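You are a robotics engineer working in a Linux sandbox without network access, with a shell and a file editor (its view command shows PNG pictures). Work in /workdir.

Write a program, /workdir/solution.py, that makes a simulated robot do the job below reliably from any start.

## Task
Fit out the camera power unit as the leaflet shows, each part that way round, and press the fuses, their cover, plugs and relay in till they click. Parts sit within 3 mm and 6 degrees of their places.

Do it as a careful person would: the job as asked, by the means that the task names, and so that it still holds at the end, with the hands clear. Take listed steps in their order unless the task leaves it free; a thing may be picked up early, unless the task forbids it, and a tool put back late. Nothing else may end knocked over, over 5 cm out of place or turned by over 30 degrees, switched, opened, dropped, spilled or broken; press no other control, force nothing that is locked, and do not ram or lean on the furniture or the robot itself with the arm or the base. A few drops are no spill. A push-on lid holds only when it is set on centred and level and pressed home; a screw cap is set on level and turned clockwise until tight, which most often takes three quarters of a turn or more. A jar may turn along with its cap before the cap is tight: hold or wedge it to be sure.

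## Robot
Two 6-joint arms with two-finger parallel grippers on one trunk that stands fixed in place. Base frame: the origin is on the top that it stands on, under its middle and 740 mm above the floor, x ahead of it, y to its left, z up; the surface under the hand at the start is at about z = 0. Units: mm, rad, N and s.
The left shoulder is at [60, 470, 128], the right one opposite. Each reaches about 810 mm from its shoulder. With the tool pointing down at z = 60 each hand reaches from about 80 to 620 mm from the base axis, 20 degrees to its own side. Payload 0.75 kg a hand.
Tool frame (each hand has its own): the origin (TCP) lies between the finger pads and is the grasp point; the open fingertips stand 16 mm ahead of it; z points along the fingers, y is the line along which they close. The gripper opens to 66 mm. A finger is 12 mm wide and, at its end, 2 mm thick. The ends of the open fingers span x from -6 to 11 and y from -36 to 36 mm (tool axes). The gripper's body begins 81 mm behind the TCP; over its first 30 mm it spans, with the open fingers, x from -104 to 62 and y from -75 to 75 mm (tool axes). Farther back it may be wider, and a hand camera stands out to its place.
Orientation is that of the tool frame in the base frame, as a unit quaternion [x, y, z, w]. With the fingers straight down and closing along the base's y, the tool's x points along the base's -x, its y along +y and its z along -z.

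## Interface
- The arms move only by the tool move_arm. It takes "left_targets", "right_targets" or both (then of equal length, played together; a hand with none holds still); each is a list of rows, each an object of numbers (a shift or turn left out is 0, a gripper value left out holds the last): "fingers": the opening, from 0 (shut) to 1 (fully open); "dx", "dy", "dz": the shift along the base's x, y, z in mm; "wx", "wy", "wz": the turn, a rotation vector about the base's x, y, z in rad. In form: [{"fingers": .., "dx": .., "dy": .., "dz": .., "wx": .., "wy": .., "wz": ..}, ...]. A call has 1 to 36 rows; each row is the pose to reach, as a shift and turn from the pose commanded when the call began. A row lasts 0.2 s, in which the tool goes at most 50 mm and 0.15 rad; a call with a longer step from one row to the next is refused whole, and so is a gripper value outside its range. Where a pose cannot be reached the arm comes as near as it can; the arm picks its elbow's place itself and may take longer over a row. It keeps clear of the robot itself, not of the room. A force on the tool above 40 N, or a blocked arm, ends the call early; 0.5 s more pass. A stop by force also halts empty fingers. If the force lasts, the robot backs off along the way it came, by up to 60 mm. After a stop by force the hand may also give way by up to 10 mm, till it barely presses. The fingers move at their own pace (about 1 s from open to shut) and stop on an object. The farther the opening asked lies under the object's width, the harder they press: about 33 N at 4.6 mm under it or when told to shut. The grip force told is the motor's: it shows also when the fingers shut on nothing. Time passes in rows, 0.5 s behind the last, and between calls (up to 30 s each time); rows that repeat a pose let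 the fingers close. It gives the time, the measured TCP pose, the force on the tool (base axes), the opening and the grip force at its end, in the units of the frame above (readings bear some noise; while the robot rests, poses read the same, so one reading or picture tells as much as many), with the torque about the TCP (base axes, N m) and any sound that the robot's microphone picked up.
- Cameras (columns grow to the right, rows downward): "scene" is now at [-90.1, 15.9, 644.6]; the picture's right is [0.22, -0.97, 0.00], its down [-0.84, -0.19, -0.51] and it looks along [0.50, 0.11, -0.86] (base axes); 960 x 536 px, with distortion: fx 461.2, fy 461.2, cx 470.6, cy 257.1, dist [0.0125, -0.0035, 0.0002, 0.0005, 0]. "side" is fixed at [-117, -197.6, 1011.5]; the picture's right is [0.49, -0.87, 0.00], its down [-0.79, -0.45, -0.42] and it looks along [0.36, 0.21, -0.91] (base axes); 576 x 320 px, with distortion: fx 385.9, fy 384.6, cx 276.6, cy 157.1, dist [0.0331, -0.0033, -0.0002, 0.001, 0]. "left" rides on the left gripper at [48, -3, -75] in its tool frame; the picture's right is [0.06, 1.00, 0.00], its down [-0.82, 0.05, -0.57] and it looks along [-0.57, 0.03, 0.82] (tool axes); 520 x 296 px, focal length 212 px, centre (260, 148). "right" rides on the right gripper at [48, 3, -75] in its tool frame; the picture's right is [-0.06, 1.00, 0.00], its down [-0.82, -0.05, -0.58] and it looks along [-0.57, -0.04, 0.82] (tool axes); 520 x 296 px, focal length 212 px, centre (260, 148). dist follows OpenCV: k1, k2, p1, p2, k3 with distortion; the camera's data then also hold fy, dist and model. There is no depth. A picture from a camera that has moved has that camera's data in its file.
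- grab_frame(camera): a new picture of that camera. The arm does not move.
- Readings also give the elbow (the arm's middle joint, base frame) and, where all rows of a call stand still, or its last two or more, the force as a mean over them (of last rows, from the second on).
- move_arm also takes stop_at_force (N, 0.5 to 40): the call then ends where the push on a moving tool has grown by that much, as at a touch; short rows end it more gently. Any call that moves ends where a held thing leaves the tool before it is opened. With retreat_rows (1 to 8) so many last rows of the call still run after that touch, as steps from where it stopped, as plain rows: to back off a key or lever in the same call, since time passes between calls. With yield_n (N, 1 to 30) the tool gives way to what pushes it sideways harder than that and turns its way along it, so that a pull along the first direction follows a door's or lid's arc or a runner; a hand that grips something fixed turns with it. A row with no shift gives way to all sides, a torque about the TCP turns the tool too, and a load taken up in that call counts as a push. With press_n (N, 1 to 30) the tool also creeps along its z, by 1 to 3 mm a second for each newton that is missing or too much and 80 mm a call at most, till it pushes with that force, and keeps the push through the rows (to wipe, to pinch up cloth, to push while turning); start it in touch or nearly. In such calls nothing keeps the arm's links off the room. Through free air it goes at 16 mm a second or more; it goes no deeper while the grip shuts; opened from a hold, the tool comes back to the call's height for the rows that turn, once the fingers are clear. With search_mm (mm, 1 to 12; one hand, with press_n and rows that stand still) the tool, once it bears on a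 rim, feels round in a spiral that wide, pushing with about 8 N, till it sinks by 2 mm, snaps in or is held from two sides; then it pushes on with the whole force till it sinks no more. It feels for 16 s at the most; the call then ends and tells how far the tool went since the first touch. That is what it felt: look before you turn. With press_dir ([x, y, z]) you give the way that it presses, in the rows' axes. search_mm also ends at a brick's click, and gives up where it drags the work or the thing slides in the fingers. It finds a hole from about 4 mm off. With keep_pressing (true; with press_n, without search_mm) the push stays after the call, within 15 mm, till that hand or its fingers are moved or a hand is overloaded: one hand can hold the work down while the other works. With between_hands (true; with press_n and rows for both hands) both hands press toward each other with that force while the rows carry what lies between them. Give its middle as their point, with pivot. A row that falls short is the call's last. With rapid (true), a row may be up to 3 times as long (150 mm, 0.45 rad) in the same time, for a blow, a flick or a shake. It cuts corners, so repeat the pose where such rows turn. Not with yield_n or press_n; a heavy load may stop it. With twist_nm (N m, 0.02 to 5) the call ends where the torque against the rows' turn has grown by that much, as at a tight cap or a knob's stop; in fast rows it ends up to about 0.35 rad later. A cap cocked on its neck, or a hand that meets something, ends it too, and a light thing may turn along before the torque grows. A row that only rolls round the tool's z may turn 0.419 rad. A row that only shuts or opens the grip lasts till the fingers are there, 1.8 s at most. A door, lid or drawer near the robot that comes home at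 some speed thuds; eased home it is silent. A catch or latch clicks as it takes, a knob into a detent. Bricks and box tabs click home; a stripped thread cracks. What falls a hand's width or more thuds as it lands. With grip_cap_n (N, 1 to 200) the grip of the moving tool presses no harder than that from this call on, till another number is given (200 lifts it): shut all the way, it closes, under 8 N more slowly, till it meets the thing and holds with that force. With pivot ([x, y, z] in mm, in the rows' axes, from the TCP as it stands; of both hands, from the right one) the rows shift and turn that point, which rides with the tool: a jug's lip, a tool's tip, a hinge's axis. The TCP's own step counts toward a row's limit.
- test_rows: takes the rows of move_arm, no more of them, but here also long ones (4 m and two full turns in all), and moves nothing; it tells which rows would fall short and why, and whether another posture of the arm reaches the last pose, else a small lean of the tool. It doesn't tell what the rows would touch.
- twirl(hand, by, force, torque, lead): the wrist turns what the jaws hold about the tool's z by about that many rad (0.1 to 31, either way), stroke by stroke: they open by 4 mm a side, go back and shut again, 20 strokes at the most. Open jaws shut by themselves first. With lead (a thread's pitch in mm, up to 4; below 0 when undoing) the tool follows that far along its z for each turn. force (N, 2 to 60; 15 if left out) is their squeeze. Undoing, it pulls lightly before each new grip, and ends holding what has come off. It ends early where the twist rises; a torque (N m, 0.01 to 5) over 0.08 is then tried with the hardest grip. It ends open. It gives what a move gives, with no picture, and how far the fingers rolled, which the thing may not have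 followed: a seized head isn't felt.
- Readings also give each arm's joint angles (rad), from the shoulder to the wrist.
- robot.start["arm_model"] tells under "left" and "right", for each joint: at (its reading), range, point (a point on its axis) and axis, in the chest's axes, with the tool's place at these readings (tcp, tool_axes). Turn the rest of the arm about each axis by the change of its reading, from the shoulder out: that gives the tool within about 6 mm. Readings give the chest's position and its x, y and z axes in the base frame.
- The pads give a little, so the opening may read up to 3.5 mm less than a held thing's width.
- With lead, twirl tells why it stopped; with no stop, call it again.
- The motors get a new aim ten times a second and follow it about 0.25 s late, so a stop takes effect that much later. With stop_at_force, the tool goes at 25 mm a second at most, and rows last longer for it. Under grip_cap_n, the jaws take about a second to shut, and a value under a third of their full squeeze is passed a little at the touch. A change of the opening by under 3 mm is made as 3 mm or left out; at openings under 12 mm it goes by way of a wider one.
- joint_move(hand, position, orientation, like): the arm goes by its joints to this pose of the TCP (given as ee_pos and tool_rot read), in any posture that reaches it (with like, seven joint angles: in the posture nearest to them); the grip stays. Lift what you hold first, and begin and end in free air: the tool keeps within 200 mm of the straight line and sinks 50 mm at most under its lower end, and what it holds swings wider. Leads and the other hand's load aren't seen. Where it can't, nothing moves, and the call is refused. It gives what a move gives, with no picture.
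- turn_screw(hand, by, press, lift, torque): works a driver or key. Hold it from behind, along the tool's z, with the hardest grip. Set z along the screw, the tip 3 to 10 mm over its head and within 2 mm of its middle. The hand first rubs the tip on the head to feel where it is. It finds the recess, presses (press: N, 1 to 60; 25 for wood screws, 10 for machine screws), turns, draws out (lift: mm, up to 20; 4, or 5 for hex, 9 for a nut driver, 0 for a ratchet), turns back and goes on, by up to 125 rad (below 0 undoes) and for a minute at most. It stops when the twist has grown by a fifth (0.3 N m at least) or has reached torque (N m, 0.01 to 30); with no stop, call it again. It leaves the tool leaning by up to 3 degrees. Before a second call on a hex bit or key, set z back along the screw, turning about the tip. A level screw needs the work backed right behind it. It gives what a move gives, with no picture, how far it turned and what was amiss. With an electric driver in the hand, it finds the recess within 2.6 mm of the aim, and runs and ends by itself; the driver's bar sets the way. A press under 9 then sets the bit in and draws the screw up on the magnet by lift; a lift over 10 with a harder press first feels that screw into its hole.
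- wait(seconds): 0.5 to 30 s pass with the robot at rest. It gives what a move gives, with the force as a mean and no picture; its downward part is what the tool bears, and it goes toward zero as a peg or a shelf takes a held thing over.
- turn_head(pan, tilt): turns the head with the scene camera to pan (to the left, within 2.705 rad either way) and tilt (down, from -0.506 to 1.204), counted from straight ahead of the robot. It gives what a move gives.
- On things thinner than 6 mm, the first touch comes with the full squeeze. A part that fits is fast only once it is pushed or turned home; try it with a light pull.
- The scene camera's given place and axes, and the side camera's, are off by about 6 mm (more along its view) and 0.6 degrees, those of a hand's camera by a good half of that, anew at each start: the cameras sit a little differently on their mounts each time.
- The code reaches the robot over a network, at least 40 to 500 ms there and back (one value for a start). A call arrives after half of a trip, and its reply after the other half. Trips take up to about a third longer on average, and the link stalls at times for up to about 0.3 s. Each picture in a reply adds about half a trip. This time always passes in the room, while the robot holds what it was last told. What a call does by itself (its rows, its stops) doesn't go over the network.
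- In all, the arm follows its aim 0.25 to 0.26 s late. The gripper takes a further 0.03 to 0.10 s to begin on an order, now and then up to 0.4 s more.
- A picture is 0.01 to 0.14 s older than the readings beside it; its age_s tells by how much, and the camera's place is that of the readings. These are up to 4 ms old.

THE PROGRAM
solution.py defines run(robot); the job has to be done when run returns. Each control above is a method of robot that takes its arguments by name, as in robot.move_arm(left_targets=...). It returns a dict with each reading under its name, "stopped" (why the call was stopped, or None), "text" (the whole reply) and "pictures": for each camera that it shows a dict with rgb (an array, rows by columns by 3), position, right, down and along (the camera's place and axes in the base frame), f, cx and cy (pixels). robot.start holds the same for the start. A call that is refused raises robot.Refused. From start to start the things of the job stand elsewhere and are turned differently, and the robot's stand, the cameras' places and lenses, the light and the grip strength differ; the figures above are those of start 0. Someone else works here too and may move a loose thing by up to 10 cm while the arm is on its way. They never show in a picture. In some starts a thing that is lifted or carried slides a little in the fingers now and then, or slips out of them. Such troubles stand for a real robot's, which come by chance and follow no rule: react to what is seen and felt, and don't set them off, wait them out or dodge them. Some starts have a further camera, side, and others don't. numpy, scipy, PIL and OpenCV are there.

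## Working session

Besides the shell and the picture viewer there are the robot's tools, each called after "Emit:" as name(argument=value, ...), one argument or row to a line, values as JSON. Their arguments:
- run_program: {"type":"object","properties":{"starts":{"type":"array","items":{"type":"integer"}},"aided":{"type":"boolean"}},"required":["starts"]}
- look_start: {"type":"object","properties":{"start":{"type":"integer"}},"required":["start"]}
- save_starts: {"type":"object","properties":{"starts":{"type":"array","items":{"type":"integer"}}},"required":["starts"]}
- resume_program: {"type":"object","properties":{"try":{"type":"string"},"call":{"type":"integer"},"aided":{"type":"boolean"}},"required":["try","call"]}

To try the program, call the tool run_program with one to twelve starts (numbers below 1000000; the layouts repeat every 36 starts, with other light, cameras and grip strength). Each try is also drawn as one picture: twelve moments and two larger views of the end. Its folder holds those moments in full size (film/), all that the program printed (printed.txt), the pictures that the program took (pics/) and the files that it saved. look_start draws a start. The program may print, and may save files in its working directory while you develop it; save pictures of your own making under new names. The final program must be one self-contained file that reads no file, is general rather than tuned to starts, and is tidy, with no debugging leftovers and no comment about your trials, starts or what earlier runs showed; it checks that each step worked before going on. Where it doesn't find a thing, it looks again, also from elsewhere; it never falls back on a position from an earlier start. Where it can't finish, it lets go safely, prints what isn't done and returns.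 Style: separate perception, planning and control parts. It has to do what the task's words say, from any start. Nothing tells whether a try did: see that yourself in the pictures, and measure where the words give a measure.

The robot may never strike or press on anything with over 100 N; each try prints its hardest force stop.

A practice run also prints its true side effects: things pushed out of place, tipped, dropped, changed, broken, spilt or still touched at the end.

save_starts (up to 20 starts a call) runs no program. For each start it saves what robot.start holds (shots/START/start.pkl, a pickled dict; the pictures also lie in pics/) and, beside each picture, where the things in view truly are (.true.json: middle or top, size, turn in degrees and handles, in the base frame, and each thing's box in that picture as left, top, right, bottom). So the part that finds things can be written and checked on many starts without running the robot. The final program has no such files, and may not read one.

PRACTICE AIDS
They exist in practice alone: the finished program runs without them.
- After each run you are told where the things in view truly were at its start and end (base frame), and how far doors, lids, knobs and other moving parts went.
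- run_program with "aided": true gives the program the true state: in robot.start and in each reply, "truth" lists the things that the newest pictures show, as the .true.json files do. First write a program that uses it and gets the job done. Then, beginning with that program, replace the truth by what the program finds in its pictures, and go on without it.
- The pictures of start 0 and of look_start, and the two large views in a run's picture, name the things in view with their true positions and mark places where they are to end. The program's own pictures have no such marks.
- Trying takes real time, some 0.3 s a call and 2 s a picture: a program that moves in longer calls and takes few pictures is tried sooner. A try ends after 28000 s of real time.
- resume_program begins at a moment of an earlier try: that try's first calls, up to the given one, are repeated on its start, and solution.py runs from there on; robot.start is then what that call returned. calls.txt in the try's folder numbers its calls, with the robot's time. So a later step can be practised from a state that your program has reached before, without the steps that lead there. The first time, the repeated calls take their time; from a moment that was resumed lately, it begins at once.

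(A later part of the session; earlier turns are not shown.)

```bash
cd /workdir; cat src/10_geometry.py src/20_kinematics.py src/30_shapes.py
```

```text
"""Fits out the camera power unit: supply, battery, fuses, fuse cover, plugs and relay.

The file is made of five parts: geometry and models, perception, planning, control, and the job.
Lengths are in mm and angles in rad; a pose is a 4 x 4 matrix, in the base frame unless said otherwise.
"""
from contextlib import suppress
from dataclasses import dataclass, field
from itertools import islice, product

import cv2
import numpy as np
from scipy.optimize import least_squares
from scipy.spatial.transform import Rotation

cv2.setNumThreads(1)
DEG = np.pi / 180


# ======================================================================================
# Geometry and models
# ======================================================================================

def make_pose(position=(0, 0, 0), rotation=None):
    pose = np.eye(4)
    pose[:3, 3] = position
    if rotation is not None:
        pose[:3, :3] = rotation
    return pose


def shift(x=0.0, y=0.0, z=0.0):
    return make_pose((x, y, z))


def turn(axis, angle):
    """The turn about axis 0, 1 or 2, as a pose."""
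    pose, (i, j) = np.eye(4), ((axis + 1) % 3, (axis + 2) % 3)
    pose[i, i] = pose[j, j] = np.cos(angle)
    pose[j, i] = np.sin(angle)
    pose[i, j] = -pose[j, i]
    return pose


def inverse(pose):
    return make_pose(-pose[:3, :3].T @ pose[:3, 3], pose[:3, :3].T)


def apply(pose, points):
    return np.asarray(points, float) @ pose[:3, :3].T + pose[:3, 3]


def moved(pose, step):
    """The pose after a shift and a turn about its own origin, both in base axes."""
    return make_pose(pose[:3, 3] + step[:3], cv2.Rodrigues(np.array(step[3:], float))[0] @ pose[:3, :3])


def step_between(start, end):
    """The step with which `moved` takes start to end."""
    return np.r_[end[:3, 3] - start[:3, 3], Rotation.from_matrix(end[:3, :3] @ start[:3, :3].T).as_rotvec()]


def heading(vector):
    return np.arctan2(vector[1], vector[0])


def unit(vector):
    return vector / np.maximum(np.linalg.norm(vector, axis=-1, keepdims=True), 1e-9)


def skew(v):
    return np.array([[0, -v[2], v[1]], [v[2], 0, -v[0]], [-v[1], v[0], 0]])


def belief(shifts, turns, axes=np.eye(3)):
    """The information matrix of a pose that is known to these deviations along and about the axes."""
    frame = np.kron(np.eye(2), axes)
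    return frame @ np.diag(1 / np.r_[np.ones(3) * shifts, np.ones(3) * turns] ** 2) @ frame.T


def held_at(information, lever):
    """The information about a pose, given that about a point which lies at this lever from its origin."""
    carry = np.eye(6)
    carry[:3, 3:] = -skew(lever)
    return carry.T @ information @ carry


def eased(rows):
    return (1 - np.cos(np.linspace(0, np.pi, rows + 1)[1:])) / 2


DOWN = turn(1, np.pi)


JOINT_LIMITS = np.array([[-3.05, 3.05], [-1.8, 1.22], [0.035, 3.1], [-3.05, 3.05], [-1.83, 2.19], [-3.05, 3.05]])
UPPER_ARM, FOREARM, HAND = np.array([59.55, 0.0, 300.0]), 300.0, 199.74
FLANGE = turn(1, np.pi / 2)
STIFFNESS = np.array([147.0, 240.0, 290.0, 72.0, 105.0, 9.0])
FULL_GAP, WIDEST, EASY_REACH = 66.0, 58.0, 560.0


class Kinematics:
    """One arm: where its motors say the tool is, and where the tool truly is once the errors are known.

    The errors are six joint offsets, the give of four joints under gravity, a step of the
    tool on the wrist and a step of the arm's foot.
    """

    ERROR_SIZES = np.r_[0.03, 0.03, 0.03, 0.06, 0.05, 0.06, 0.001, 0.002, 0.008, 0.008,
                        0.6, 0.6, 0.8, 0.006, 0.006, 0.006, 1.0, 1.0, 1.0, 0.002, 0.002, 0.002]
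    USUAL_ERRORS = np.r_[np.zeros(6), 0.0, -0.002, -0.007, -0.005, np.zeros(12)]

    def __init__(self, side):
        self.sign = -1 if side == "left" else 1
        self.foot = shift(60.0, -470.0 * self.sign, 127.9)
        along, right = unit(np.array([-0.575, -0.0342 * self.sign, 0.8175])), np.array([-0.06 * self.sign, 0.998, 0.0])
        right = unit(right - along * (right @ along))
        self.read_mount = make_pose((48.0, 2.8 * self.sign, -74.9 + 0.6 * (self.sign > 0)),
                                    np.c_[right, np.cross(along, right), along])
        self.mount = self.read_mount
        self.errors = self.USUAL_ERRORS

    def note_camera(self, tool, place):
        """Takes in how far the camera's given place stands out along its view."""
        out = apply(inverse(tool @ self.read_mount), place)[2]
        self.mount = self.read_mount = self.read_mount @ shift(z=out * (abs(out) > 1))

    def frames(self, q):
        """The poses of the six joints and of the tool."""
        steps = (turn(2, self.sign * q[0]), turn(1, q[1]), shift(*UPPER_ARM) @ turn(1, q[2] - np.pi / 2),
                 shift(FOREARM) @ turn(0, self.sign * q[3]), turn(1, q[4]), turn(0, self.sign * q[5]),
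                 shift(HAND) @ FLANGE)
        frames = [self.foot @ steps[0]]
        for step in steps[1:]:
            frames.append(frames[-1] @ step)
        return frames

    def read_pose(self, q):
        return self.frames(q)[-1]

    def jacobian(self, q):
        frames = np.array(self.frames(q))
        axes = frames[range(6), :3, (2, 1, 1, 0, 1, 0)] * np.array([self.sign, 1, 1, self.sign, 1, self.sign])[:, None]
        return np.c_[np.cross(axes, frames[6, :3, 3] - frames[:6, :3, 3]), axes].T

    def push_slopes(self, q, point):
        """How far a point of the tool moves with each joint; turned over, the joints' torques for a force there."""
        slopes = self.jacobian(q)
        return slopes[:3] + np.cross(slopes[3:].T, self.read_pose(q)[:3, :3] @ point).T

    def read_joints(self, pose):
        """The joint angles, elbow up and wrist bent down, at which this pose is read; None out of reach."""
        wrist = pose[:3, 3] - HAND * pose[:3, 2] - self.foot[:3, 3]
        reach, upper, crook = np.linalg.norm(wrist), np.linalg.norm(UPPER_ARM), np.arctan2(UPPER_ARM[0], UPPER_ARM[2])
        if not 20 < reach < upper + FOREARM:
            return None
        shoulder = np.arccos(wrist[2] / reach) - crook
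        shoulder -= np.arccos((upper ** 2 + reach ** 2 - FOREARM ** 2) / (2 * upper * reach))
        elbow = np.pi + crook - np.arccos((upper ** 2 + FOREARM ** 2 - reach ** 2) / (2 * upper * FOREARM))
        hand = (turn(2, heading(wrist)) @ turn(1, shoulder + elbow - np.pi / 2)).T @ pose @ FLANGE.T
        return np.array([self.sign * heading(wrist), shoulder, elbow, self.sign * np.arctan2(hand[1, 0], -hand[2, 0]),
                         np.arccos(np.clip(hand[0, 0], -1, 1)), self.sign * np.arctan2(hand[0, 1], hand[0, 2])])

    @staticmethod
    def weight_torques(q):
        """About what gravity puts on each joint, in N m."""
        slope = q[1] + q[2] - np.pi / 2
        to_elbow, to_wrist = 0.3 * np.sin(q[1]) + 0.06 * np.cos(q[1]), 0.3 * np.cos(slope)
        hand = 0.79 * (np.cos(slope) * np.cos(q[4]) - np.sin(slope) * np.cos(q[3]) * np.sin(q[4]))
        roll = -0.79 * np.cos(slope) * np.sin(q[3]) * np.sin(q[4])
        pitch = 0.79 * (np.cos(slope) * np.cos(q[3]) * np.cos(q[4]) - np.sin(slope) * np.sin(q[4]))
        return np.array([0.0, 23.3 * to_elbow + 13.7 * to_wrist + hand, 13.7 * to_wrist + hand, roll, pitch, 0.0])

    def _joint_errors(self, q, errors):
        return errors[:6] + np.r_[0, errors[6:10], 0] * self.weight_torques(q)

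    def true_pose(self, q, errors=None):
        errors = self.errors if errors is None else errors
        arm = inverse(self.foot) @ self.read_pose(q + self._joint_errors(q, errors))
        return moved(self.foot, errors[16:]) @ arm @ moved(np.eye(4), errors[10:16])

    def true_joints(self, pose):
        """The joint readings at which the tool truly has this pose; None out of reach."""
        arm = inverse(moved(self.foot, self.errors[16:])) @ pose @ inverse(moved(np.eye(4), self.errors[10:16]))
        q = self.read_joints(self.foot @ arm)
        if q is None:
            return None
        return q - self._joint_errors(q - self._joint_errors(q, self.errors), self.errors)

    def move_foot(self, change):
        self.errors = np.r_[self.errors[:16], step_between(self.foot, change @ moved(self.foot, self.errors[16:]))]

TABLE, WHITE, STEEL, BLACK = (185, 185, 185), (235, 235, 232), (190, 188, 178), (62, 62, 64)
GREEN, ORANGE, BLUE, RED = (70, 180, 85), (235, 120, 35), (50, 100, 205), (215, 45, 45)
WOOD, BOARD_GREEN, PAPER, GREY = (215, 160, 105), (45, 125, 65), (320, 316, 300), (135, 137, 140)
FUSE_COLOURS = {"purple": (140, 70, 195), "pink": (235, 120, 165), "orange": (235, 140, 50), "red": RED}
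OPPONENT = np.array([[0.2, 0.2, 0.2], [0.7, -0.7, 0.0], [0.4, 0.4, -0.8]])


def corners_of(bounds):
    return bounds[np.indices((2, 2, 2)).reshape(3, -1).T, range(3)]


class Shape:
    """A thing as coloured boxes, with points spread along their edges; its upright faces are darker by `shade`."""

    def __init__(self, boxes, spacing=3.0, shade=0.58):
        self.shade = shade
        self.low, self.high, colours = (np.array(column, float) for column in zip(*boxes))
        self.colours = colours @ OPPONENT.T
        self.bounds = np.array([self.low.min(0), self.high.max(0)])
        self.centre, self.size = self.bounds.mean(0), self.bounds[1] - self.bounds[0]
        self.corners = corners_of(self.bounds)
        points, tangents = [], []
        for low, high in zip(self.low, self.high):
            size = high - low
            for axis in np.flatnonzero(size > 0.8 * spacing):
                spare = min(1.0, size[axis] / 4)
                count = max(1, round((size[axis] - 2) / (spacing * (1 + size[axis] / 40))))
                length, (i, j) = (size[axis] - 2 * spare) / count, ((axis + 1) % 3, (axis + 2) % 3)
                for u in {high[i], low[i] if size[i] > 0.3 else high[i]}:
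                    for v in {high[j], low[j] if size[j] > 0.3 else high[j]}:
                        line = np.empty((count, 3))
                        line[:, i], line[:, j], line[:, axis] = u, v, low[axis] + spare + (np.arange(count) + 0.5) * length
                        points.append(line)
                        tangents.append(np.tile(np.eye(3)[axis] * length / 2, (count, 1)))
        self.points, self.tangents = np.vstack(points), np.vstack(tangents)

    def cast(self, origin, rays):
        """For each ray: how far it gets, the box that it meets and the axis of that face."""
        slopes = (1 / np.where(abs(rays) < 1e-9, 1e-9, rays)).astype("f4").T[:, :, None]
        first = slopes * (self.low - origin).astype("f4").T[:, None]
        second = slopes * (self.high - origin).astype("f4").T[:, None]
        entries = np.minimum(first, second)
        depth = entries.max(0)
        depth[(depth > np.maximum(first, second).min(0)) | (depth < 0)] = np.inf
        each, nearest = np.arange(len(rays)), depth.argmin(1)
        return depth[each, nearest], nearest, entries[:, each, nearest].argmax(0)

    def distances(self, points):
        beyond = np.maximum(self.low - points[:, None], points[:, None] - self.high)
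        return (np.linalg.norm(np.maximum(beyond, 0), axis=2) + np.minimum(beyond.max(2), 0)).min(1)


def lowest_point(shape, pose):
    return apply(pose, shape.corners)[:, 2].min()


def resting(shape, rotation):
    """The pose of a thing that rests on the table over the origin, turned like this."""
    pose = rotation @ shift(*-shape.centre)
    return shift(z=-lowest_point(shape, pose)) @ pose


def laid(shape, up):
    """The pose over the origin in which a thing rests with this axis up."""
    return resting(shape, make_pose(rotation=Rotation.align_vectors([[0, 0, 1]], [up])[0].as_matrix()))


def upward(pose):
    """The axis of a thing that points up most nearly."""
    axis = int(abs(pose[2, :3]).argmax())
    return tuple(np.eye(3)[axis] * np.sign(pose[2, axis]))


def half_turn(shape, axis):
    """The half turn about one of a part's own axes that leaves its first box in place."""
    body = shift(*(shape.low[0] + shape.high[0]) / 2)
    return body @ turn(axis, np.pi) @ inverse(body)


def box(x, y, size_x, size_y, bottom, top, colour):
    return [((x - size_x / 2, y - size_y / 2, bottom), (x + size_x / 2, y + size_y / 2, top), colour)]


def pocket(x, y, size_x, size_y, wall, bottom, floor, top, colour):
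    boxes = box(x, y, size_x, size_y, bottom, floor, np.multiply(colour, 0.85))
    for side in (-0.5, 0.5):
        boxes += box(x + side * (size_x + wall), y, wall, size_y + 2 * wall, bottom, top, colour)
        boxes += box(x, y + side * (size_y + wall), size_x, wall, bottom, top, colour)
    return boxes


CHANNELS = (91.0, 57.0, 23.0, -11.0)


def chassis_shape():
    board = 10.5
    boxes = pocket(0, 0, 194, 244, 3, 0, 5.6, 18, (222, 220, 210)) + box(-41, 0, 97.6, 229.6, 9, board, BOARD_GREEN)
    boxes += pocket(56.1, 60, 52.7, 99.6, 4.1, 5, 6.3, 16, BLACK) + pocket(56.1, -60, 43.6, 97.4, 4.1, 5, 6.3, 16, BLACK)
    boxes += pocket(-30, -76, 28.7, 28.7, 3.5, board, 13.0, 22.4, BLACK)
    boxes += box(-28, 40, 3, 126, board, 22.6, BLACK) + box(-4, 40, 3, 126, board, 22.6, BLACK)
    boxes += box(-16, 40, 21, 124, board, 12.6, (35, 35, 35))
    ends = [103.0] + [y + side for y in CHANNELS for side in (3.1, -3.1)] + [-23.0]
    for left, right in zip(ends[::2], ends[1::2]):
        boxes += box(-16, (left + right) / 2, 21, left - right, board, 22.6, BLACK)
    for y, colour in zip(CHANNELS, FUSE_COLOURS.values()):
        boxes += box(-42, y, 12.9, 22.9, board, board + 0.1, colour)
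        boxes += pocket(-66, y, 9.8, 15.1, 2.6, board, 12.6, 20.6, (95, 195, 105))
    return Shape(boxes, 3.6)


def stand_shape():
    boxes = box(0, 0, 110, 160, 0, 6, WOOD)
    return Shape(boxes + box(-32, 0, 28, 151, 6, 15, GREY) + box(32, 0, 18, 151, 6, 12.8, GREY))


def fuse_shape(colour):
    boxes = box(0, 0, 5, 19, 6.5, 19, colour) + box(0, 0, 5.1, 3.4, 11.9, 17.5, np.add(colour, WHITE) / 2)
    for side in (-1, 1):
        boxes += box(0, 4.6 * side, 0.8, 5, 0, 6.5, STEEL) + box(0, 7.1 * side, 1.8, 2.3, 19, 19.1, STEEL)
    return Shape(boxes, 2.0)


def plug_shape():
    boxes = box(0, 0, 12, 15.5, 8.3, 22.2, GREEN) + box(0, 0, 9, 13.7, 0, 8.3, GREEN)
    for y in (-3.9, 3.9):
        boxes += box(0, y, 4.6, 5, 22.2, 22.3, (30, 30, 30))
        boxes += box(-4, y, 2.5, 4.6, 22.2, 23, ORANGE) + box(4, y, 2.5, 4.6, 22.2, 23, ORANGE)
    return Shape(boxes, 2.0)


def relay_shape():
    boxes = box(0, 0, 28, 28, 0, 36, BLUE) + box(0, 0, 28.1, 28.1, 12.3, 13.1, (15, 20, 40))
    return Shape(boxes + box(0, 0, 12.6, 12.6, 36, 36.1, WHITE), 2.5)


def supply_shape(fine):
    boxes = box(-7.3, 0, 84, 51.4, 0, 33.4, WHITE) + box(42, 0, 15, 51.4, 0, 15, WHITE) + box(42.5, 0, 12, 42, 15, 25.5, ORANGE)
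    if not fine:
        return Shape(boxes + box(-7.3, 0, 75, 43, 33.4, 33.5, (175, 175, 172)), shade=0.35)
    for row, column in np.ndindex(8, 14):
        boxes += box(-43.3 + 5.32 * column + 2.7 * (row % 2), 19.9 - 5.68 * row, 3.1, 3.1, 33.4, 33.5, (50, 50, 50))
    return Shape(boxes, shade=0.35)


def battery_shape():
    boxes = box(0, 0, 97, 43, 0, 52, BLACK) + box(0, -21.5, 80, 0.2, 10, 42, WHITE) + box(0, 0, 97.1, 43.1, 43.8, 44.6, (15, 15, 15))
    for y, colour in ((-12, RED), (12, BLUE)):
        boxes += box(39.5, y, 12.5, 14, 52, 52.2, colour)
    return Shape(boxes)


def cover_shape():
    return Shape(box(0, 0, 133, 34, 0, 28, (104, 122, 138)), shade=0.08)


def leaflet_shape():
    """The sheet with its title and its nine pictures; it stands upright here and faces -x."""
    boxes = box(30, 0, 60, 420, 0, 298, PAPER)
    for y, width, bottom, top, grey in ((45, 286, 276, 294, 150), (126, 77, 198, 238, 90), (-18, 87, 185, 223, 190),
                                        (-115, 85, 185, 227, 160), (128, 80, 110, 155, 190), (-5, 80, 110, 155, 190),
                                        (-138, 80, 110, 155, 190), (148, 95, 10, 73, 190), (-5, 100, 23, 80, 100),
                                        (-136, 82, 12, 81, 110)):
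        boxes += box(0, y, 0.2, width, bottom, top, (grey, grey, grey))
    return Shape(boxes)


CHASSIS, STAND, LEAFLET = chassis_shape(), stand_shape(), leaflet_shape()
LEAFLET_LEAN = turn(1, 27 * DEG)


@dataclass(eq=False)
class Kind:
    """A kind of part. It stands on z = 0 of its own frame, and the first box of its shape is what is gripped.

    Counted from its seat, it first meets the chassis at the height `rim`, sinks to `entry` with no push, and
    may be let go under `catch`. It is spotted by the colour of its marker box, and measured by its fine shape.
    A hollow part is clear, so that pictures don't tell its open side.
    """
    name: str
    shape: Shape
    ways_round: int
    grip_depth: float
    rim: float
    entry: float
    catch: float
    clicks: bool = True
    marker: int = 0
    fine: Shape = None
    hollow: bool = False

    def __post_init__(self):
        self.fine = self.fine or self.shape
        self.small, self.thin = self.shape.size.max() < 50, self.shape.size.min() < 8
        self.colour = np.linalg.solve(OPPONENT, self.shape.colours[self.marker])


@dataclass(eq=False)
class Thing:
    shape: Shape
    pose: np.ndarray = None
    doubt: float = 0.0

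    @property
    def centre(self):
        return apply(self.pose, self.shape.centre)


@dataclass(eq=False)
class Part(Thing):
    kind: Kind = None
    seat: np.ndarray = None
    seated: bool = False
    clicked: bool = False
    done: bool = False
    tumbled: bool = False
    last_seen: np.ndarray = None
    table_before: np.ndarray = None
    laid: np.ndarray = field(default_factory=lambda: np.eye(4))
    failed_picks: list = field(default_factory=list)


def parts_in_order():
    """The leaflet's steps: each part with its seat in the chassis."""
    def part(kind, x, y, z, degrees):
        return Part(kind.shape, kind=kind, seat=shift(x, y, z) @ turn(2, degrees * DEG))

    supply = Kind("supply", supply_shape(False), 1, 18.0, 10.0, 0.0, 3.5, False, 2, supply_shape(True))
    plug = Kind("plug", plug_shape(), 2, 10.5, 7.5, 3.0, 4.6)
    fuses = [Kind(f"{name} fuse", fuse_shape(colour), 2, 7.0, 10.0, 3.0, 5.5) for name, colour in FUSE_COLOURS.items()]
    return [part(supply, 56.1, 60, 6, 90),
            part(Kind("battery", battery_shape(), 1, 22.0, 10.0, 0.0, 3.5, False), 56.1, -60, 6, -90),
            *(part(fuse, -16, y, 12.6, 90) for fuse, y in zip(fuses, CHANNELS)),
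            part(Kind("fuse cover", cover_shape(), 2, 14.0, 12.1, 3.0, 6.2, hollow=True), -16, 40, 10.5, 90),
            *(part(plug, -66, y, 12.6, 0) for y in CHANNELS),
            part(Kind("relay", relay_shape(), 4, 18.0, 9.4, 3.0, 5.2), -30, -76, 13.0, 0)]


def fixtures():
    """The robot's post and the feet of its arms."""
    post = Shape(box(0, 0, 94, 56, 0, 45, BLACK) + box(0, 0, 56, 94, 0, 45, BLACK) + box(0, 0, 78, 78, 0, 60, BLACK)
                 + box(0, 0, 56, 56, 60, 110, BLACK) + box(-18, 0, 76, 44, 110, 200, BLACK) + box(-55, 0, 90, 44, 200, 340, BLACK))
    foot = Shape(box(0, 0, 205, 100, 0, 22, BLACK) + box(0, 0, 100, 205, 0, 22, BLACK) + box(0, 0, 160, 160, 0, 22, BLACK)
                 + box(-30, 0, 180, 110, 22, 85, BLACK))
    return [Thing(post, np.eye(4), 3.0), Thing(foot, shift(60, 470), 3.0), Thing(foot, shift(60, -470), 3.0)]
```

```bash
cd /workdir; cat src/40_vision.py src/42_hand.py src/44_parts.py
```

```text
# ======================================================================================
# Perception
# ======================================================================================

class Picture:
    """A picture without distortion, as brightness and two colour differences that are zero on the table."""

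    def __init__(self, colours, focal, centre, pose, hidden=None):
        self.colours, self.focal, self.centre, self.pose = colours, focal, centre, pose
        self.hidden = np.zeros(colours.shape[:2], bool) if hidden is None else hidden

    @classmethod
    def develop(cls, shot):
        rgb, centre = np.asarray(shot["rgb"], "f4"), np.array([shot["cx"], shot["cy"]]) - 0.5
        if shot.get("dist") is not None:
            lens = np.array([[shot["f"], 0, centre[0]], [0, shot.get("fy", shot["f"]), centre[1]], [0, 0, 1]])
            pinhole = np.array([[shot["f"], 0, centre[0]], [0, shot["f"], centre[1]], [0, 0, 1]])
            rgb = cv2.undistort(rgb, lens, np.array(shot["dist"], float), None, pinhole)
        pixels = rgb[::3, ::3].reshape(-1, 3)
        grey = (pixels.min(1) > 0.72 * pixels.max(1)) & (pixels.min(1) > 90) & (pixels.max(1) < 252)
        if grey.sum() > 200:
            pixels = pixels[grey]
            pixels = pixels[pixels.sum(1) >= np.median(pixels.sum(1))]
            tint = np.median(pixels / pixels.mean(1, keepdims=True), axis=0)
            rgb = np.minimum(rgb / tint, 255 / tint.max())
        axes = Rotation.from_matrix(np.c_[shot["right"], shot["down"], shot["along"]]).as_matrix()
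        return cls((rgb @ OPPONENT.T).astype("f4"), shot["f"], centre, make_pose(shot["position"], axes))

    def project(self, points):
        """The pixels and depths of points."""
        local = (np.asarray(points, float) - self.pose[:3, 3]) @ self.pose[:3, :3]
        return local[..., :2] / np.maximum(local[..., 2:], 1) * self.focal + self.centre, local[..., 2]

    def rays(self, pixels):
        slopes = (np.asarray(pixels, float) - self.centre) / self.focal
        return slopes @ self.pose[:3, :2].T + self.pose[:3, 2]

    def point_at(self, pixels, height):
        """Where the rays of these pixels come down to a height."""
        rays = self.rays(pixels)
        return self.pose[:3, 3] + rays * (height - self.pose[2, 3]) / np.minimum(rays[..., 2:], -1e-3)

    def shows(self, points, margin=3):
        pixels, depth = self.project(points)
        limit = np.array(self.hidden.shape[::-1]) - 1
        inside = (depth > 20) & np.all((pixels >= margin) & (pixels <= limit - margin), axis=-1)
        pixels = np.clip(np.round(pixels), 0, limit).astype(int)
        return inside & ~self.hidden[pixels[..., 1], pixels[..., 0]]

    def sample(self, pixels, image=None):
        image = self.colours if image is None else image
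        if not len(pixels):
            return np.zeros(pixels.shape[:-1] + image.shape[2:])
        values = cv2.remap(image, pixels.reshape(len(pixels), -1, 2).astype("f4"), None, cv2.INTER_LINEAR,
                           borderMode=cv2.BORDER_REPLICATE)
        return values.reshape(pixels.shape[:-1] + image.shape[2:])

    def crop(self, pixel, half, zoom):
        """The square of 2 * half + 1 pixels round a pixel, after zooming; what is hidden looks like table."""
        offsets = np.arange(-half, half + 1) / zoom
        grid = pixel + np.stack(np.meshgrid(offsets, offsets), -1)
        source = cv2.GaussianBlur(self.colours, (0, 0), 0.45 / zoom) if zoom < 0.8 else self.colours
        colours = self.sample(grid, source)
        hidden = self.sample(grid, np.pad(self.hidden[1:-1, 1:-1], 1, constant_values=True).astype("f4")) > 0.5
        if not hidden.all():
            colours[hidden] = np.percentile(colours[~hidden, 0], 60), 0, 0
        return Picture(colours, self.focal * zoom, (self.centre - pixel) * zoom + half, self.pose, hidden)

    def mask_of(self, things, margin=3):
        """The pixels that the things fill; a thing of few boxes goes by each box, any other by its bounds."""
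        mask = np.zeros(self.hidden.shape, "u1")
        for thing in things:
            shape = thing.shape
            for bounds in np.stack([shape.low, shape.high], 1) if len(shape.low) < 7 else [shape.bounds]:
                pixels, depth = self.project(apply(thing.pose, corners_of(bounds)))
                if depth.min() > 5:
                    cv2.fillConvexPoly(mask, cv2.convexHull(np.round(pixels).astype("i4")), 1)
        return cv2.dilate(mask, np.ones((2 * margin + 1,) * 2)) > 0

    def without(self, things):
        """The same picture with these things hidden."""
        return Picture(self.colours, self.focal, self.centre, self.pose, self.hidden | self.mask_of(things))

    def render(self, shape, pose, pixels):
        """The depths and colours that a thing on the table would give these pixels."""
        depth, hit, face = shape.cast(apply(inverse(pose), self.pose[:3, 3]), self.rays(pixels) @ pose[:3, :3])
        colours = shape.colours[hit] * (1 - shape.shade * (1 - abs(pose[2, face])))[:, None]
        colours[np.isinf(depth)] = OPPONENT @ TABLE
        return depth, colours

    def slopes(self, pose, points, normals):
        """How far the points' pixels go along the normals, for each part of a step of the thing's pose."""
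        pixels, depth = self.project(points)
        sideways = np.c_[normals * self.focal, -np.sum(normals * (pixels - self.centre), 1)] / depth[:, None]
        sideways = sideways @ self.pose[:3, :3].T
        return np.c_[sideways, np.cross(points - pose[:3, 3], sideways)]


def match_looks(picture, shape, poses, reach, width=44):
    """Draws the thing at each pose and slides it by up to reach over the picture; gives (likeness, pose) for each."""
    pixel, depth = picture.project(np.mean([apply(pose, shape.centre) for pose in poses], axis=0))
    scale = picture.focal / max(depth, 50)
    zoom = min(2.0, width / (np.linalg.norm(shape.size) * scale))
    slide = int(reach * scale * zoom) + 2
    view = picture.crop(pixel, width + slide, zoom)
    found = []
    for pose in poses:
        corners = view.project(apply(pose, shape.corners))[0]
        low = np.clip(corners.min(0) - 3, slide, 2 * width + slide - 4).astype(int)
        high = np.clip(corners.max(0) + 5, low + 4, 2 * width + slide + 1).astype(int)
        grid = np.stack(np.meshgrid(np.arange(low[0], high[0]), np.arange(low[1], high[1])), -1)
        depth, colours = view.render(shape, pose, grid.reshape(-1, 2))
        drawing = cv2.GaussianBlur(colours.reshape(grid.shape[:2] + (3,)).astype("f4"), (0, 0), 0.6 * max(1, zoom))
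        outline = cv2.dilate(np.isfinite(depth).reshape(grid.shape[:2]).astype("f4"), np.ones((7, 7)))
        window = view.colours[low[1] - slide:high[1] + slide, low[0] - slide:high[0] + slide]
        scores = cv2.matchTemplate(window, drawing, cv2.TM_CCOEFF_NORMED, mask=outline)
        _, score, _, best = cv2.minMaxLoc(np.nan_to_num(scores, nan=-1, posinf=-1, neginf=-1))
        centre = apply(pose, shape.centre)
        pixel, depth = view.project(centre)
        ray = view.rays(pixel + best - slide)
        level = ray[2] < -0.35 * np.linalg.norm(ray)
        there = view.point_at(pixel + best - slide, centre[2]) if level else view.pose[:3, 3] + ray * depth
        found.append((score, shift(*(there - centre)) @ pose))
    return found


@dataclass
class Edges:
    """Points of a thing's edges in one picture, the way across each, and the change of colour that way."""
    points: np.ndarray
    normals: np.ndarray
    tangents: np.ndarray
    contrasts: np.ndarray

    def only(self, chosen):
        return Edges(self.points[chosen], self.normals[chosen], self.tangents[chosen], self.contrasts[chosen])


def visible_edges(picture, shape, pose):
    """The edge points that the picture can show, with their pixels and what the drawing has across each."""
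    points = apply(pose, shape.points)
    keep = np.flatnonzero(picture.shows(points))
    pixels, depth = picture.project(points[keep])
    tangents = picture.project(points[keep] + shape.tangents[keep] @ pose[:3, :3].T)[0] - pixels
    front = (picture.render(shape, pose, pixels)[0] > depth - 0.5) & (np.linalg.norm(tangents, axis=1) > 0.4)
    pixels, tangents = pixels[front], tangents[front]
    normals = unit(tangents[:, ::-1] * [1, -1])
    drawn = [picture.render(shape, pose, pixels + normals * gap) for gap in (-1.8, -0.25, 0.25, 1.8)]
    return Edges(shape.points[keep[front]], normals, tangents, drawn[2][1] - drawn[1][1]), pixels, *zip(*drawn)


def lone(colours):
    """Where the drawing has a clear edge with no other close beside it."""
    before, contrast, after = np.linalg.norm(np.diff(colours, axis=0), axis=2)
    return (contrast > 9) & (np.maximum(before, after) < 0.35 * contrast)


def drawn_edges(picture, shape, pose):
    """The edges with the contrasts that the thing has on the table."""
    edges, _, _, colours = visible_edges(picture, shape, pose)
    return edges.only(lone(colours))


def edges_in_clutter(picture, shape, pose):
    """The edges with the contrasts that the thing has against what the picture shows behind it."""
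    edges, pixels, depths, colours = visible_edges(picture, shape, pose)
    for depth, colour, gap in zip(depths, colours, (-3, -3, 3, 3)):
        colour[np.isinf(depth)] = picture.sample(pixels + edges.normals * gap)[np.isinf(depth)]
    edges.contrasts = colours[2] - colours[1]
    return edges.only(lone(colours))


def edges_as_seen(picture, shape, pose):
    """All edges, each with the contrast that the picture has there: glare and bare metal turn any other round."""
    edges, pixels, depths, colours = visible_edges(picture, shape, pose)
    for depth, colour in zip(depths, colours):
        colour[np.isinf(depth)] = 300, 0, 0
    edges.contrasts = picture.sample(pixels + 1.2 * edges.normals) - picture.sample(pixels - 1.2 * edges.normals)
    return edges.only(lone(colours))


def find_edges(picture, pixels, edges, reach):
    """Looks across each expected edge: where the picture's own edge is, and how strong."""
    offsets = np.arange(-reach - 1.5, reach + 1.51, 0.5)
    across = offsets[:, None, None] * edges.normals[:, None, None]
    along = np.linspace(-0.9, 0.9, 5)[:, None] * edges.tangents[:, None, None]
    profile = np.einsum("noac,nc->no", picture.sample(pixels[:, None, None] + across + along), unit(edges.contrasts)) / 5
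    rise = (profile[:, 4:] - profile[:, :-4] + profile[:, 3:-1] - profile[:, 1:-3]) / 3
    peaks = (rise[:, 1:-1] > rise[:, :-2]) & (rise[:, 1:-1] >= rise[:, 2:])
    enough = 0.5 * np.linalg.norm(edges.contrasts, axis=1, keepdims=True)
    scores = np.where(peaks, np.minimum(rise[:, 1:-1], enough) * np.exp(-1.4 * (offsets[3:-3] / reach) ** 2), -1)
    each, best = np.arange(len(pixels)), scores.argmax(1)
    before, peak, after = (rise[each, best + i] for i in range(3))
    offset = offsets[3:-3][best] + np.clip(0.25 * (before - after) / np.minimum(before - 2 * peak + after, -1e-6), -0.5, 0.5)
    return pixels + edges.normals * offset[:, None], np.where(scores.max(1) > 0, peak, 0)


@dataclass
class Fit:
    pose: np.ndarray
    information: np.ndarray = field(default_factory=lambda: np.zeros((6, 6)))
    share: float = 0.0
    count: int = 0


def fit_edges(pictures, shape, pose, prior, reaches=(4, 3, 2, 2), expect=drawn_edges, anchor=None):
    """Moves the thing till its edges lie on those of the pictures; share tells how many of them then do."""
    start, fit = pose if anchor is None else anchor, Fit(pose)
    for reach in reaches:
        seen = []
        for picture in pictures:
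            edges = expect(picture, shape, pose)
            if len(edges.points):
                seen.append((picture, edges, *find_edges(picture, picture.project(apply(pose, edges.points))[0], edges, reach)))
        if not seen:
            return Fit(pose)
        strength = np.concatenate([entry[3] for entry in seen])
        for _ in range(4):
            misses, slopes = [], []
            for picture, edges, pixels, _ in seen:
                points = apply(pose, edges.points)
                misses.append(np.sum((pixels - picture.project(points)[0]) * edges.normals, 1))
                slopes.append(picture.slopes(pose, points, edges.normals))
            misses, slopes = np.concatenate(misses), np.vstack(slopes)
            weights = 4 * strength ** 2 / (strength ** 2 + 36) / (1 + (misses / (0.35 * reach)) ** 2) ** 2
            information = slopes.T @ (slopes * weights[:, None])
            pose = moved(pose, np.linalg.solve(information + prior,
                                               slopes.T @ (weights * misses) - prior @ step_between(start, pose)))
        agree = (abs(misses) < 0.8) & (strength > 3)
        fit = Fit(pose, information, float(agree.mean()), int(agree.sum()))
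    return fit


def slide_edges(picture, shape, pose, reach, rolls=(0.0,)):
    """The pose after the slide and roll of the whole picture, by up to reach pixels, that suits the edges best."""
    edges = drawn_edges(picture, shape, pose)
    if len(edges.points) < 10:
        return pose
    pixels, depth = picture.project(apply(pose, edges.points))
    smooth, steps = cv2.GaussianBlur(picture.colours, (0, 0), 1.8), np.arange(-reach, reach + 1, 3.0)
    slides, enough = np.stack(np.meshgrid(steps, steps), -1).reshape(-1, 2), 0.3 * np.linalg.norm(edges.contrasts, axis=1) + 7
    options = []
    for roll in rolls:
        rolled = picture.centre + (pixels - picture.centre) @ turn(2, roll)[:2, :2].T
        ahead, behind = (picture.sample((rolled + gap * edges.normals)[:, None] + slides, smooth) for gap in (2, -2))
        scores = np.tanh(np.einsum("nsc,nc->ns", ahead - behind, unit(edges.contrasts)) / enough[:, None]).sum(0)
        options.append((scores.max(), roll, *slides[scores.argmax()]))
    _, roll, right, down = max(options)
    step = shift(*np.multiply((right, down), np.median(depth) / picture.focal)) @ turn(2, roll)
    return picture.pose @ step @ inverse(picture.pose) @ pose



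def edge_evidence(picture, shape, pose):
    """For each of the thing's edge points, how clearly the picture has an edge that runs that way there: -1 to 1."""
    edges = edges_as_seen(picture, shape, pose)
    along = unit(edges.tangents)[:, None]
    pixels = picture.project(apply(pose, edges.points))[0][:, None] + np.array([[-0.7], [0.0], [0.7]]) * edges.tangents[:, None]
    across, beside = (np.sum((picture.sample(pixels + 0.8 * way) - picture.sample(pixels - 0.8 * way)) ** 2, axis=2).mean(1)
                      for way in (edges.normals[:, None], along))
    return (across - beside) / (across + beside + 60)

FINGER_OUTLINE = np.array([[-18.0, 4.6, -30.0], [-1.4, -0.05, 15.0], [8.6, 0.2, 15.8], [15.3, 17.6, -20.0]])
FINGER_BULK = (np.array([[-27.0, 7.0, -55.0], [18.0, 24.0, -36.0], [22.0, 5.0, -36.0], [20.0, 30.0, -55.0]]),
               np.array([[x, y, z] for x, z in ((23.0, -38.0), (30.0, -52.0), (-27.0, -55.0), (10.0, -70.0)) for y in (7, 36)]))


def both_fingers(points, gap):
    return [(points + [0, gap / 2, 0]) * [1, side, 1] for side in (-1, 1)]


def finger_edges(picture, gap, pose):
    points, tangents, sides = [], [], []
    for side, outline in zip((-1, 1), both_fingers(FINGER_OUTLINE, gap)):
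        for start, end, shares in zip(outline, outline[1:], (np.linspace(0.1, 0.93, 14), np.linspace(0.25, 0.75, 6),
                                                              np.linspace(0.06, 0.9, 14))):
            points += [start + (end - start) * share for share in shares]
            tangents += [unit(end - start)] * len(shares)
            sides += [side] * len(shares)
    points = np.array(points)
    tangents = picture.project(apply(pose, points + tangents))[0] - picture.project(apply(pose, points))[0]
    normals = unit(tangents[:, ::-1] * [1, -1]) * np.array(sides)[:, None]
    return Edges(points, normals, tangents, np.tile([90.0, 0, 0], (len(points), 1)))


def find_mount(pictures, gap, read_mount):
    """Where the camera sits on the tool, from the open fingers, which stand still while all else blurs away."""
    still = Picture(np.mean([picture.colours for picture in pictures], axis=0), pictures[0].focal, pictures[0].centre, read_mount)
    steps = np.mgrid[-14:15, -10:11, -12:13:3].reshape(3, -1).T @ read_mount[:3, :3].T
    edges = finger_edges(still, gap, np.eye(4))
    pixels = still.project(edges.points + steps[:, None])[0]
    rise = still.sample(pixels + 3 * edges.normals)[..., 0] - still.sample(pixels - 3 * edges.normals)[..., 0]
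    start = shift(*steps[np.tanh(rise / 25).sum(1).argmax()])
    fit = fit_edges([still], gap, start, belief(6, 0.006), (8, 5, 3, 3), expect=finger_edges)
    return inverse(fit.pose) @ read_mount if fit.share > 0.6 else read_mount


def finger_mask(picture, mount, gap):
    mask = np.zeros(picture.hidden.shape, "u1")
    own = Picture(picture.colours, picture.focal, picture.centre, mount)
    for piece in (np.r_[FINGER_OUTLINE, FINGER_BULK[0]], FINGER_BULK[1]):
        for points in both_fingers(piece, gap):
            cv2.fillConvexPoly(mask, cv2.convexHull(np.round(own.project(points)[0]).astype("i4")), 1)
    return cv2.dilate(mask, np.ones((5, 5))) > 0


def solve_errors(kinematics, sightings, chassis):
    """The arm's errors and the chassis' pose that explain (joints, chassis from the camera, its spread) best."""
    def misses(unknown):
        errors, place = kinematics.USUAL_ERRORS + unknown[3:] * kinematics.ERROR_SIZES, place_of(unknown)
        return np.array([weigh @ step_between(place, kinematics.true_pose(q, errors) @ kinematics.mount @ seen)
                         for q, seen, weigh in sightings])

    def place_of(unknown):
        return moved(chassis, np.r_[unknown[:2] * 12, 0, 0, 0, unknown[2] * 0.03])

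    def robust(unknown):
        each = misses(unknown)
        sizes = np.sum(each ** 2, axis=1, keepdims=True) + 1e-9
        return np.r_[(each * np.sqrt(20 * np.log1p(sizes / 20) / sizes)).ravel(), unknown]

    start = np.r_[np.zeros(3), (kinematics.errors - kinematics.USUAL_ERRORS) / kinematics.ERROR_SIZES]
    start = least_squares(lambda unknown: np.r_[misses(unknown).ravel(), unknown], start, method="lm", max_nfev=80).x
    best = least_squares(robust, start, method="lm", max_nfev=160).x
    return kinematics.USUAL_ERRORS + best[3:] * kinematics.ERROR_SIZES, place_of(best), np.linalg.norm(misses(best), axis=1)


def sighting(picture, fit):
    """The chassis from the camera, and the weights of a miss: the fit's own spread and that of the arm."""
    lever = np.eye(6)
    lever[:3, 3:] = -skew(fit.pose[:3, 3] - picture.pose[:3, 3])
    spread = 3 * np.linalg.inv(fit.information + belief(30, 0.2)) + lever @ np.linalg.inv(belief(0.3, 0.0015)) @ lever.T
    return inverse(picture.pose) @ fit.pose, np.linalg.cholesky(np.linalg.inv(spread)).T


def calibrate(kinematics, shots, gap, chassis, covering):
    """Finds the camera's mount and the arm's errors from (joints, picture) pairs; gives the chassis' pose or None."""
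    kinematics.mount = find_mount([picture for _, picture in shots], gap, kinematics.read_mount)
    kept = []
    for reach, rolls in ((42, np.linspace(-0.12, 0.12, 9)), (9, (0.0,)), (0, (0.0,))):
        sightings = []
        for q, picture in shots:
            picture.pose = kinematics.true_pose(q) @ kinematics.mount
            picture.hidden = finger_mask(picture, kinematics.mount, gap) | picture.mask_of(covering, 3 + reach // 6)
            start = slide_edges(picture, CHASSIS, chassis, reach, rolls)
            fit = fit_edges([picture], CHASSIS, start, belief(15, 0.08), (9, 6, 4, 3, 2, 2) if reach > 9 else (4, 3, 2, 2))
            if fit.share > 0.6 and fit.count > 80:
                sightings.append((q, *sighting(picture, fit)))
        if not sightings:
            return None
        kinematics.errors, chassis, misses = solve_errors(kinematics, sightings, chassis)
        kept = misses[misses < 6]
        trace("calibration", reach, misses.round(1))  #dev
        if len(kept) == len(shots):
            break
    return chassis if len(kept) >= max(3, 0.65 * len(shots)) else None



def resting_poses(kind, degrees, every_way):
    """Poses over the origin in which a part may rest, so many degrees apart: every way up, or in the likeliest way."""
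    ends = [(end, 360 // kind.ways_round) for end in (np.eye(4), DOWN)]
    sides = [(turn(1, np.pi / 2) @ turn(2, way * np.pi / 2), 360) for way in range(4 // kind.ways_round)]
    ways = sides + ends if every_way else sides[:1] if kind.small else ends[:1]
    return [resting(kind.shape, turn(2, yaw * DEG) @ way) for way, span in ways for yaw in range(0, span, degrees)]


def crossing(pictures, points):
    """Where the cameras' lines of sight to these points come closest to each other."""
    normal, wanted = np.eye(3) * 1e-3, np.mean(points, axis=0) * 1e-3
    for picture, point in zip(pictures, points):
        ray = unit(point - picture.pose[:3, 3])
        normal, wanted = normal + np.eye(3) - np.outer(ray, ray), wanted + point - ray * (ray @ point)
    return np.linalg.solve(normal, wanted)


def likeness(picture, shape, pose):
    """How well the fine detail round a thing agrees with its drawing, from -1 to 1."""
    pixel, depth = picture.project(apply(pose, shape.centre))
    span = np.linalg.norm(shape.size) * picture.focal / max(depth, 50)
    zoom = min(2.0, 110 / span)
    view = picture.crop(pixel, int(0.6 * span * zoom) + 6, zoom)
    size = len(view.hidden)
    depth, drawing = view.render(shape, pose, np.indices((size, size))[::-1].reshape(2, -1).T)
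    mask = (cv2.dilate(np.isfinite(depth).reshape(size, size).astype("u1"), np.ones((7, 7))) > 0)
    mask &= cv2.dilate(view.hidden.astype("u1"), np.ones((5, 5))) == 0
    drawing = cv2.GaussianBlur(drawing.reshape(size, size, 3).astype("f4"), (0, 0), 0.6 * max(1, zoom))
    seen, drawn = (np.tanh((image - cv2.GaussianBlur(image, (0, 0), 3.5))[mask] / 14).ravel() for image in (view.colours, drawing))
    return float(seen @ drawn / (np.linalg.norm(seen) * np.linalg.norm(drawn) + 1e-6))


def recognise(pictures, part):
    """Finds a part that rests on the table near where it is thought to be, in pictures from several sides.

    Gives its pose or None, and whether that clearly beats any pose that would be fitted another way round.
    """
    kind, shape = part.kind, part.shape
    place = shift(*part.centre[:2], max(0.0, lowest_point(shape, part.pose)))
    guesses = [place @ guess for guess in resting_poses(kind, 15 if kind.small else 8, kind.small and not kind.thin)]
    matches = list(zip(*(match_looks(picture, shape, guesses, 16) for picture in pictures)))
    starts = []
    for match in sorted(matches, key=lambda match: -sum(score for score, _ in match)):
        centres = [apply(pose, shape.centre) for _, pose in match]
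        pose = shift(*(crossing(pictures, centres) - centres[0])) @ match[0][1]
        if all(np.linalg.norm(step_between(other, pose)[3:]) > 0.5 for other in starts):
            starts.append(pose)
        if len(starts) == 4:
            break

    prior = belief(5, [0.12, 0.12, 0.2] if kind.small else [0.01, 0.01, 0.1])

    def judge(start):
        fit = fit_edges(pictures, shape, start, prior, (5, 4, 3, 2, 2) if kind.small else (10, 8, 6, 4, 3, 2, 2))
        sunk = max(0.0, -3 - lowest_point(shape, fit.pose))
        return np.mean([clearness(picture, shape, fit.pose) for picture in pictures]) - 0.08 * sunk, fit

    def best():
        return max(options, key=lambda option: option[0])

    options = [judge(start) for start in starts]
    for _ in range(0 if kind.small else 3):
        fit = best()[1]
        options += [judge(moved(fit.pose, sign * np.array(step))) for sign in (-1, 1)
                    for step in ((4, 0, 0, 0, 0, 0), (0, 4, 0, 0, 0, 0), (0, 0, 0, 0, 0, 0.2))]
        if np.linalg.norm(apply(best()[1].pose - fit.pose, shape.corners), axis=1).max() < 1.5:
            break
    pose = best()[1].pose
    options.append(judge(pose @ half_turn(shape, int(abs(pose[2, :3]).argmax()))))
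    score, fit = best()
    alike = [fit.pose @ turn(2, 2 * np.pi * way / kind.ways_round) for way in range(kind.ways_round)]
    rivals = [other for other, rival in options if min(np.linalg.norm(step_between(pose, rival.pose)[3:]) for pose in alike) > 0.5]
    lead, fit = score - max(rivals, default=0.0), fit_edges(pictures, kind.fine, fit.pose, prior, (2, 2))
    tint = np.mean([colour_match(picture, kind, fit.pose) for picture in pictures])
    trace("located", kind.name, "score", score, "lead", lead, "tint", tint, fit.share, fit.count, apply(fit.pose, shape.centre), fit.pose[2, :3], "was", part.centre)  #dev
    if score < (0.8 if kind.small else 0.6) or fit.share < 0.45 or tint < 0.03:
        return None, False
    return fit.pose, lead > (0.07 if score > 1.0 else 0.2)


def fit_closely(picture, shape, pose, shifts, turns, axes=np.eye(3)):
    """A fit of a part in front of other things, near a pose whose body is known to these deviations."""
    prior = held_at(belief(shifts, turns, axes), pose[:3, :3] @ (shape.low[0] + shape.high[0]) / 2)
    fit = fit_edges([picture], shape, pose, prior, (5, 4, 3, 2), edges_in_clutter)
    return fit_edges([picture], shape, fit.pose, prior, (2, 2), edges_as_seen, pose)


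def evidence(picture, shape, pose):
    """How clearly the picture has the thing's edges at this pose, from -1 to 1."""
    each = edge_evidence(picture, shape, pose)
    return float(each.sum() / (len(each) + 5))


def clearness(picture, shape, pose):
    return evidence(picture, shape, pose) + likeness(picture, shape, pose)


def marks_show(picture, shape, pose):
    """Whether the thing's vivid marks, such as its terminals, are where this pose has them."""
    chromas = tones(shape.colours)[:, 1:]
    vivid = np.linalg.norm(chromas, axis=1) > 0.5
    points = apply(pose, shape.low[vivid, None] + (shape.high - shape.low)[vivid, None] * INSIDE)
    seen = np.sum(tones(picture.sample(picture.project(points)[0]))[..., 1:] * unit(chromas[vivid, None]), axis=2)
    return np.sum((seen - 0.18) * picture.shows(points)) >= 0


def fit_rocked(picture, shape, seat, upright):
    """The pose of a fuse that stands loose in its slot: the upright one, unless a leaning one shows more clearly."""
    starts = [shift(z=4.6) @ seat @ turn(0, roll * DEG) @ turn(1, pitch * DEG)
              for roll in (-14, 0, 14) for pitch in ((-14, 0, 14) if roll else (-26, -14, 14, 26))]
    poses = [upright] + [fit_closely(picture, shape, start, [1, 1, 1], 0.06).pose for start in starts]
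    return max(poses, key=lambda pose: clearness(picture, shape, pose) - 0.08 * (pose is not upright))


def fit_held(picture, tool, shape, held, doubt, slides):
    """How clearly a held part shows, and where: it lies flat on the pads, and may have made any of these slides."""
    def attempt(slide, doubt, swing):
        start = shift(*slide) @ tool @ inverse(held)
        pose = fit_closely(picture, shape, start, [doubt, 0.4, doubt], [0.01, swing, 0.01], tool[:3, :3]).pose
        drift = np.linalg.norm(apply(pose, shape.centre) - apply(start, shape.centre))
        return evidence(picture, shape, pose) - 0.1 * max(0.0, drift - 1.5), pose

    still = attempt(np.zeros(3), doubt, 0.02)
    if still[0] >= 0.4:
        return still
    slid = max((attempt(slide, 1.0, 0.05) for slide in slides), key=lambda fit: fit[0])
    return slid if slid[0] > still[0] + 0.18 else still
```

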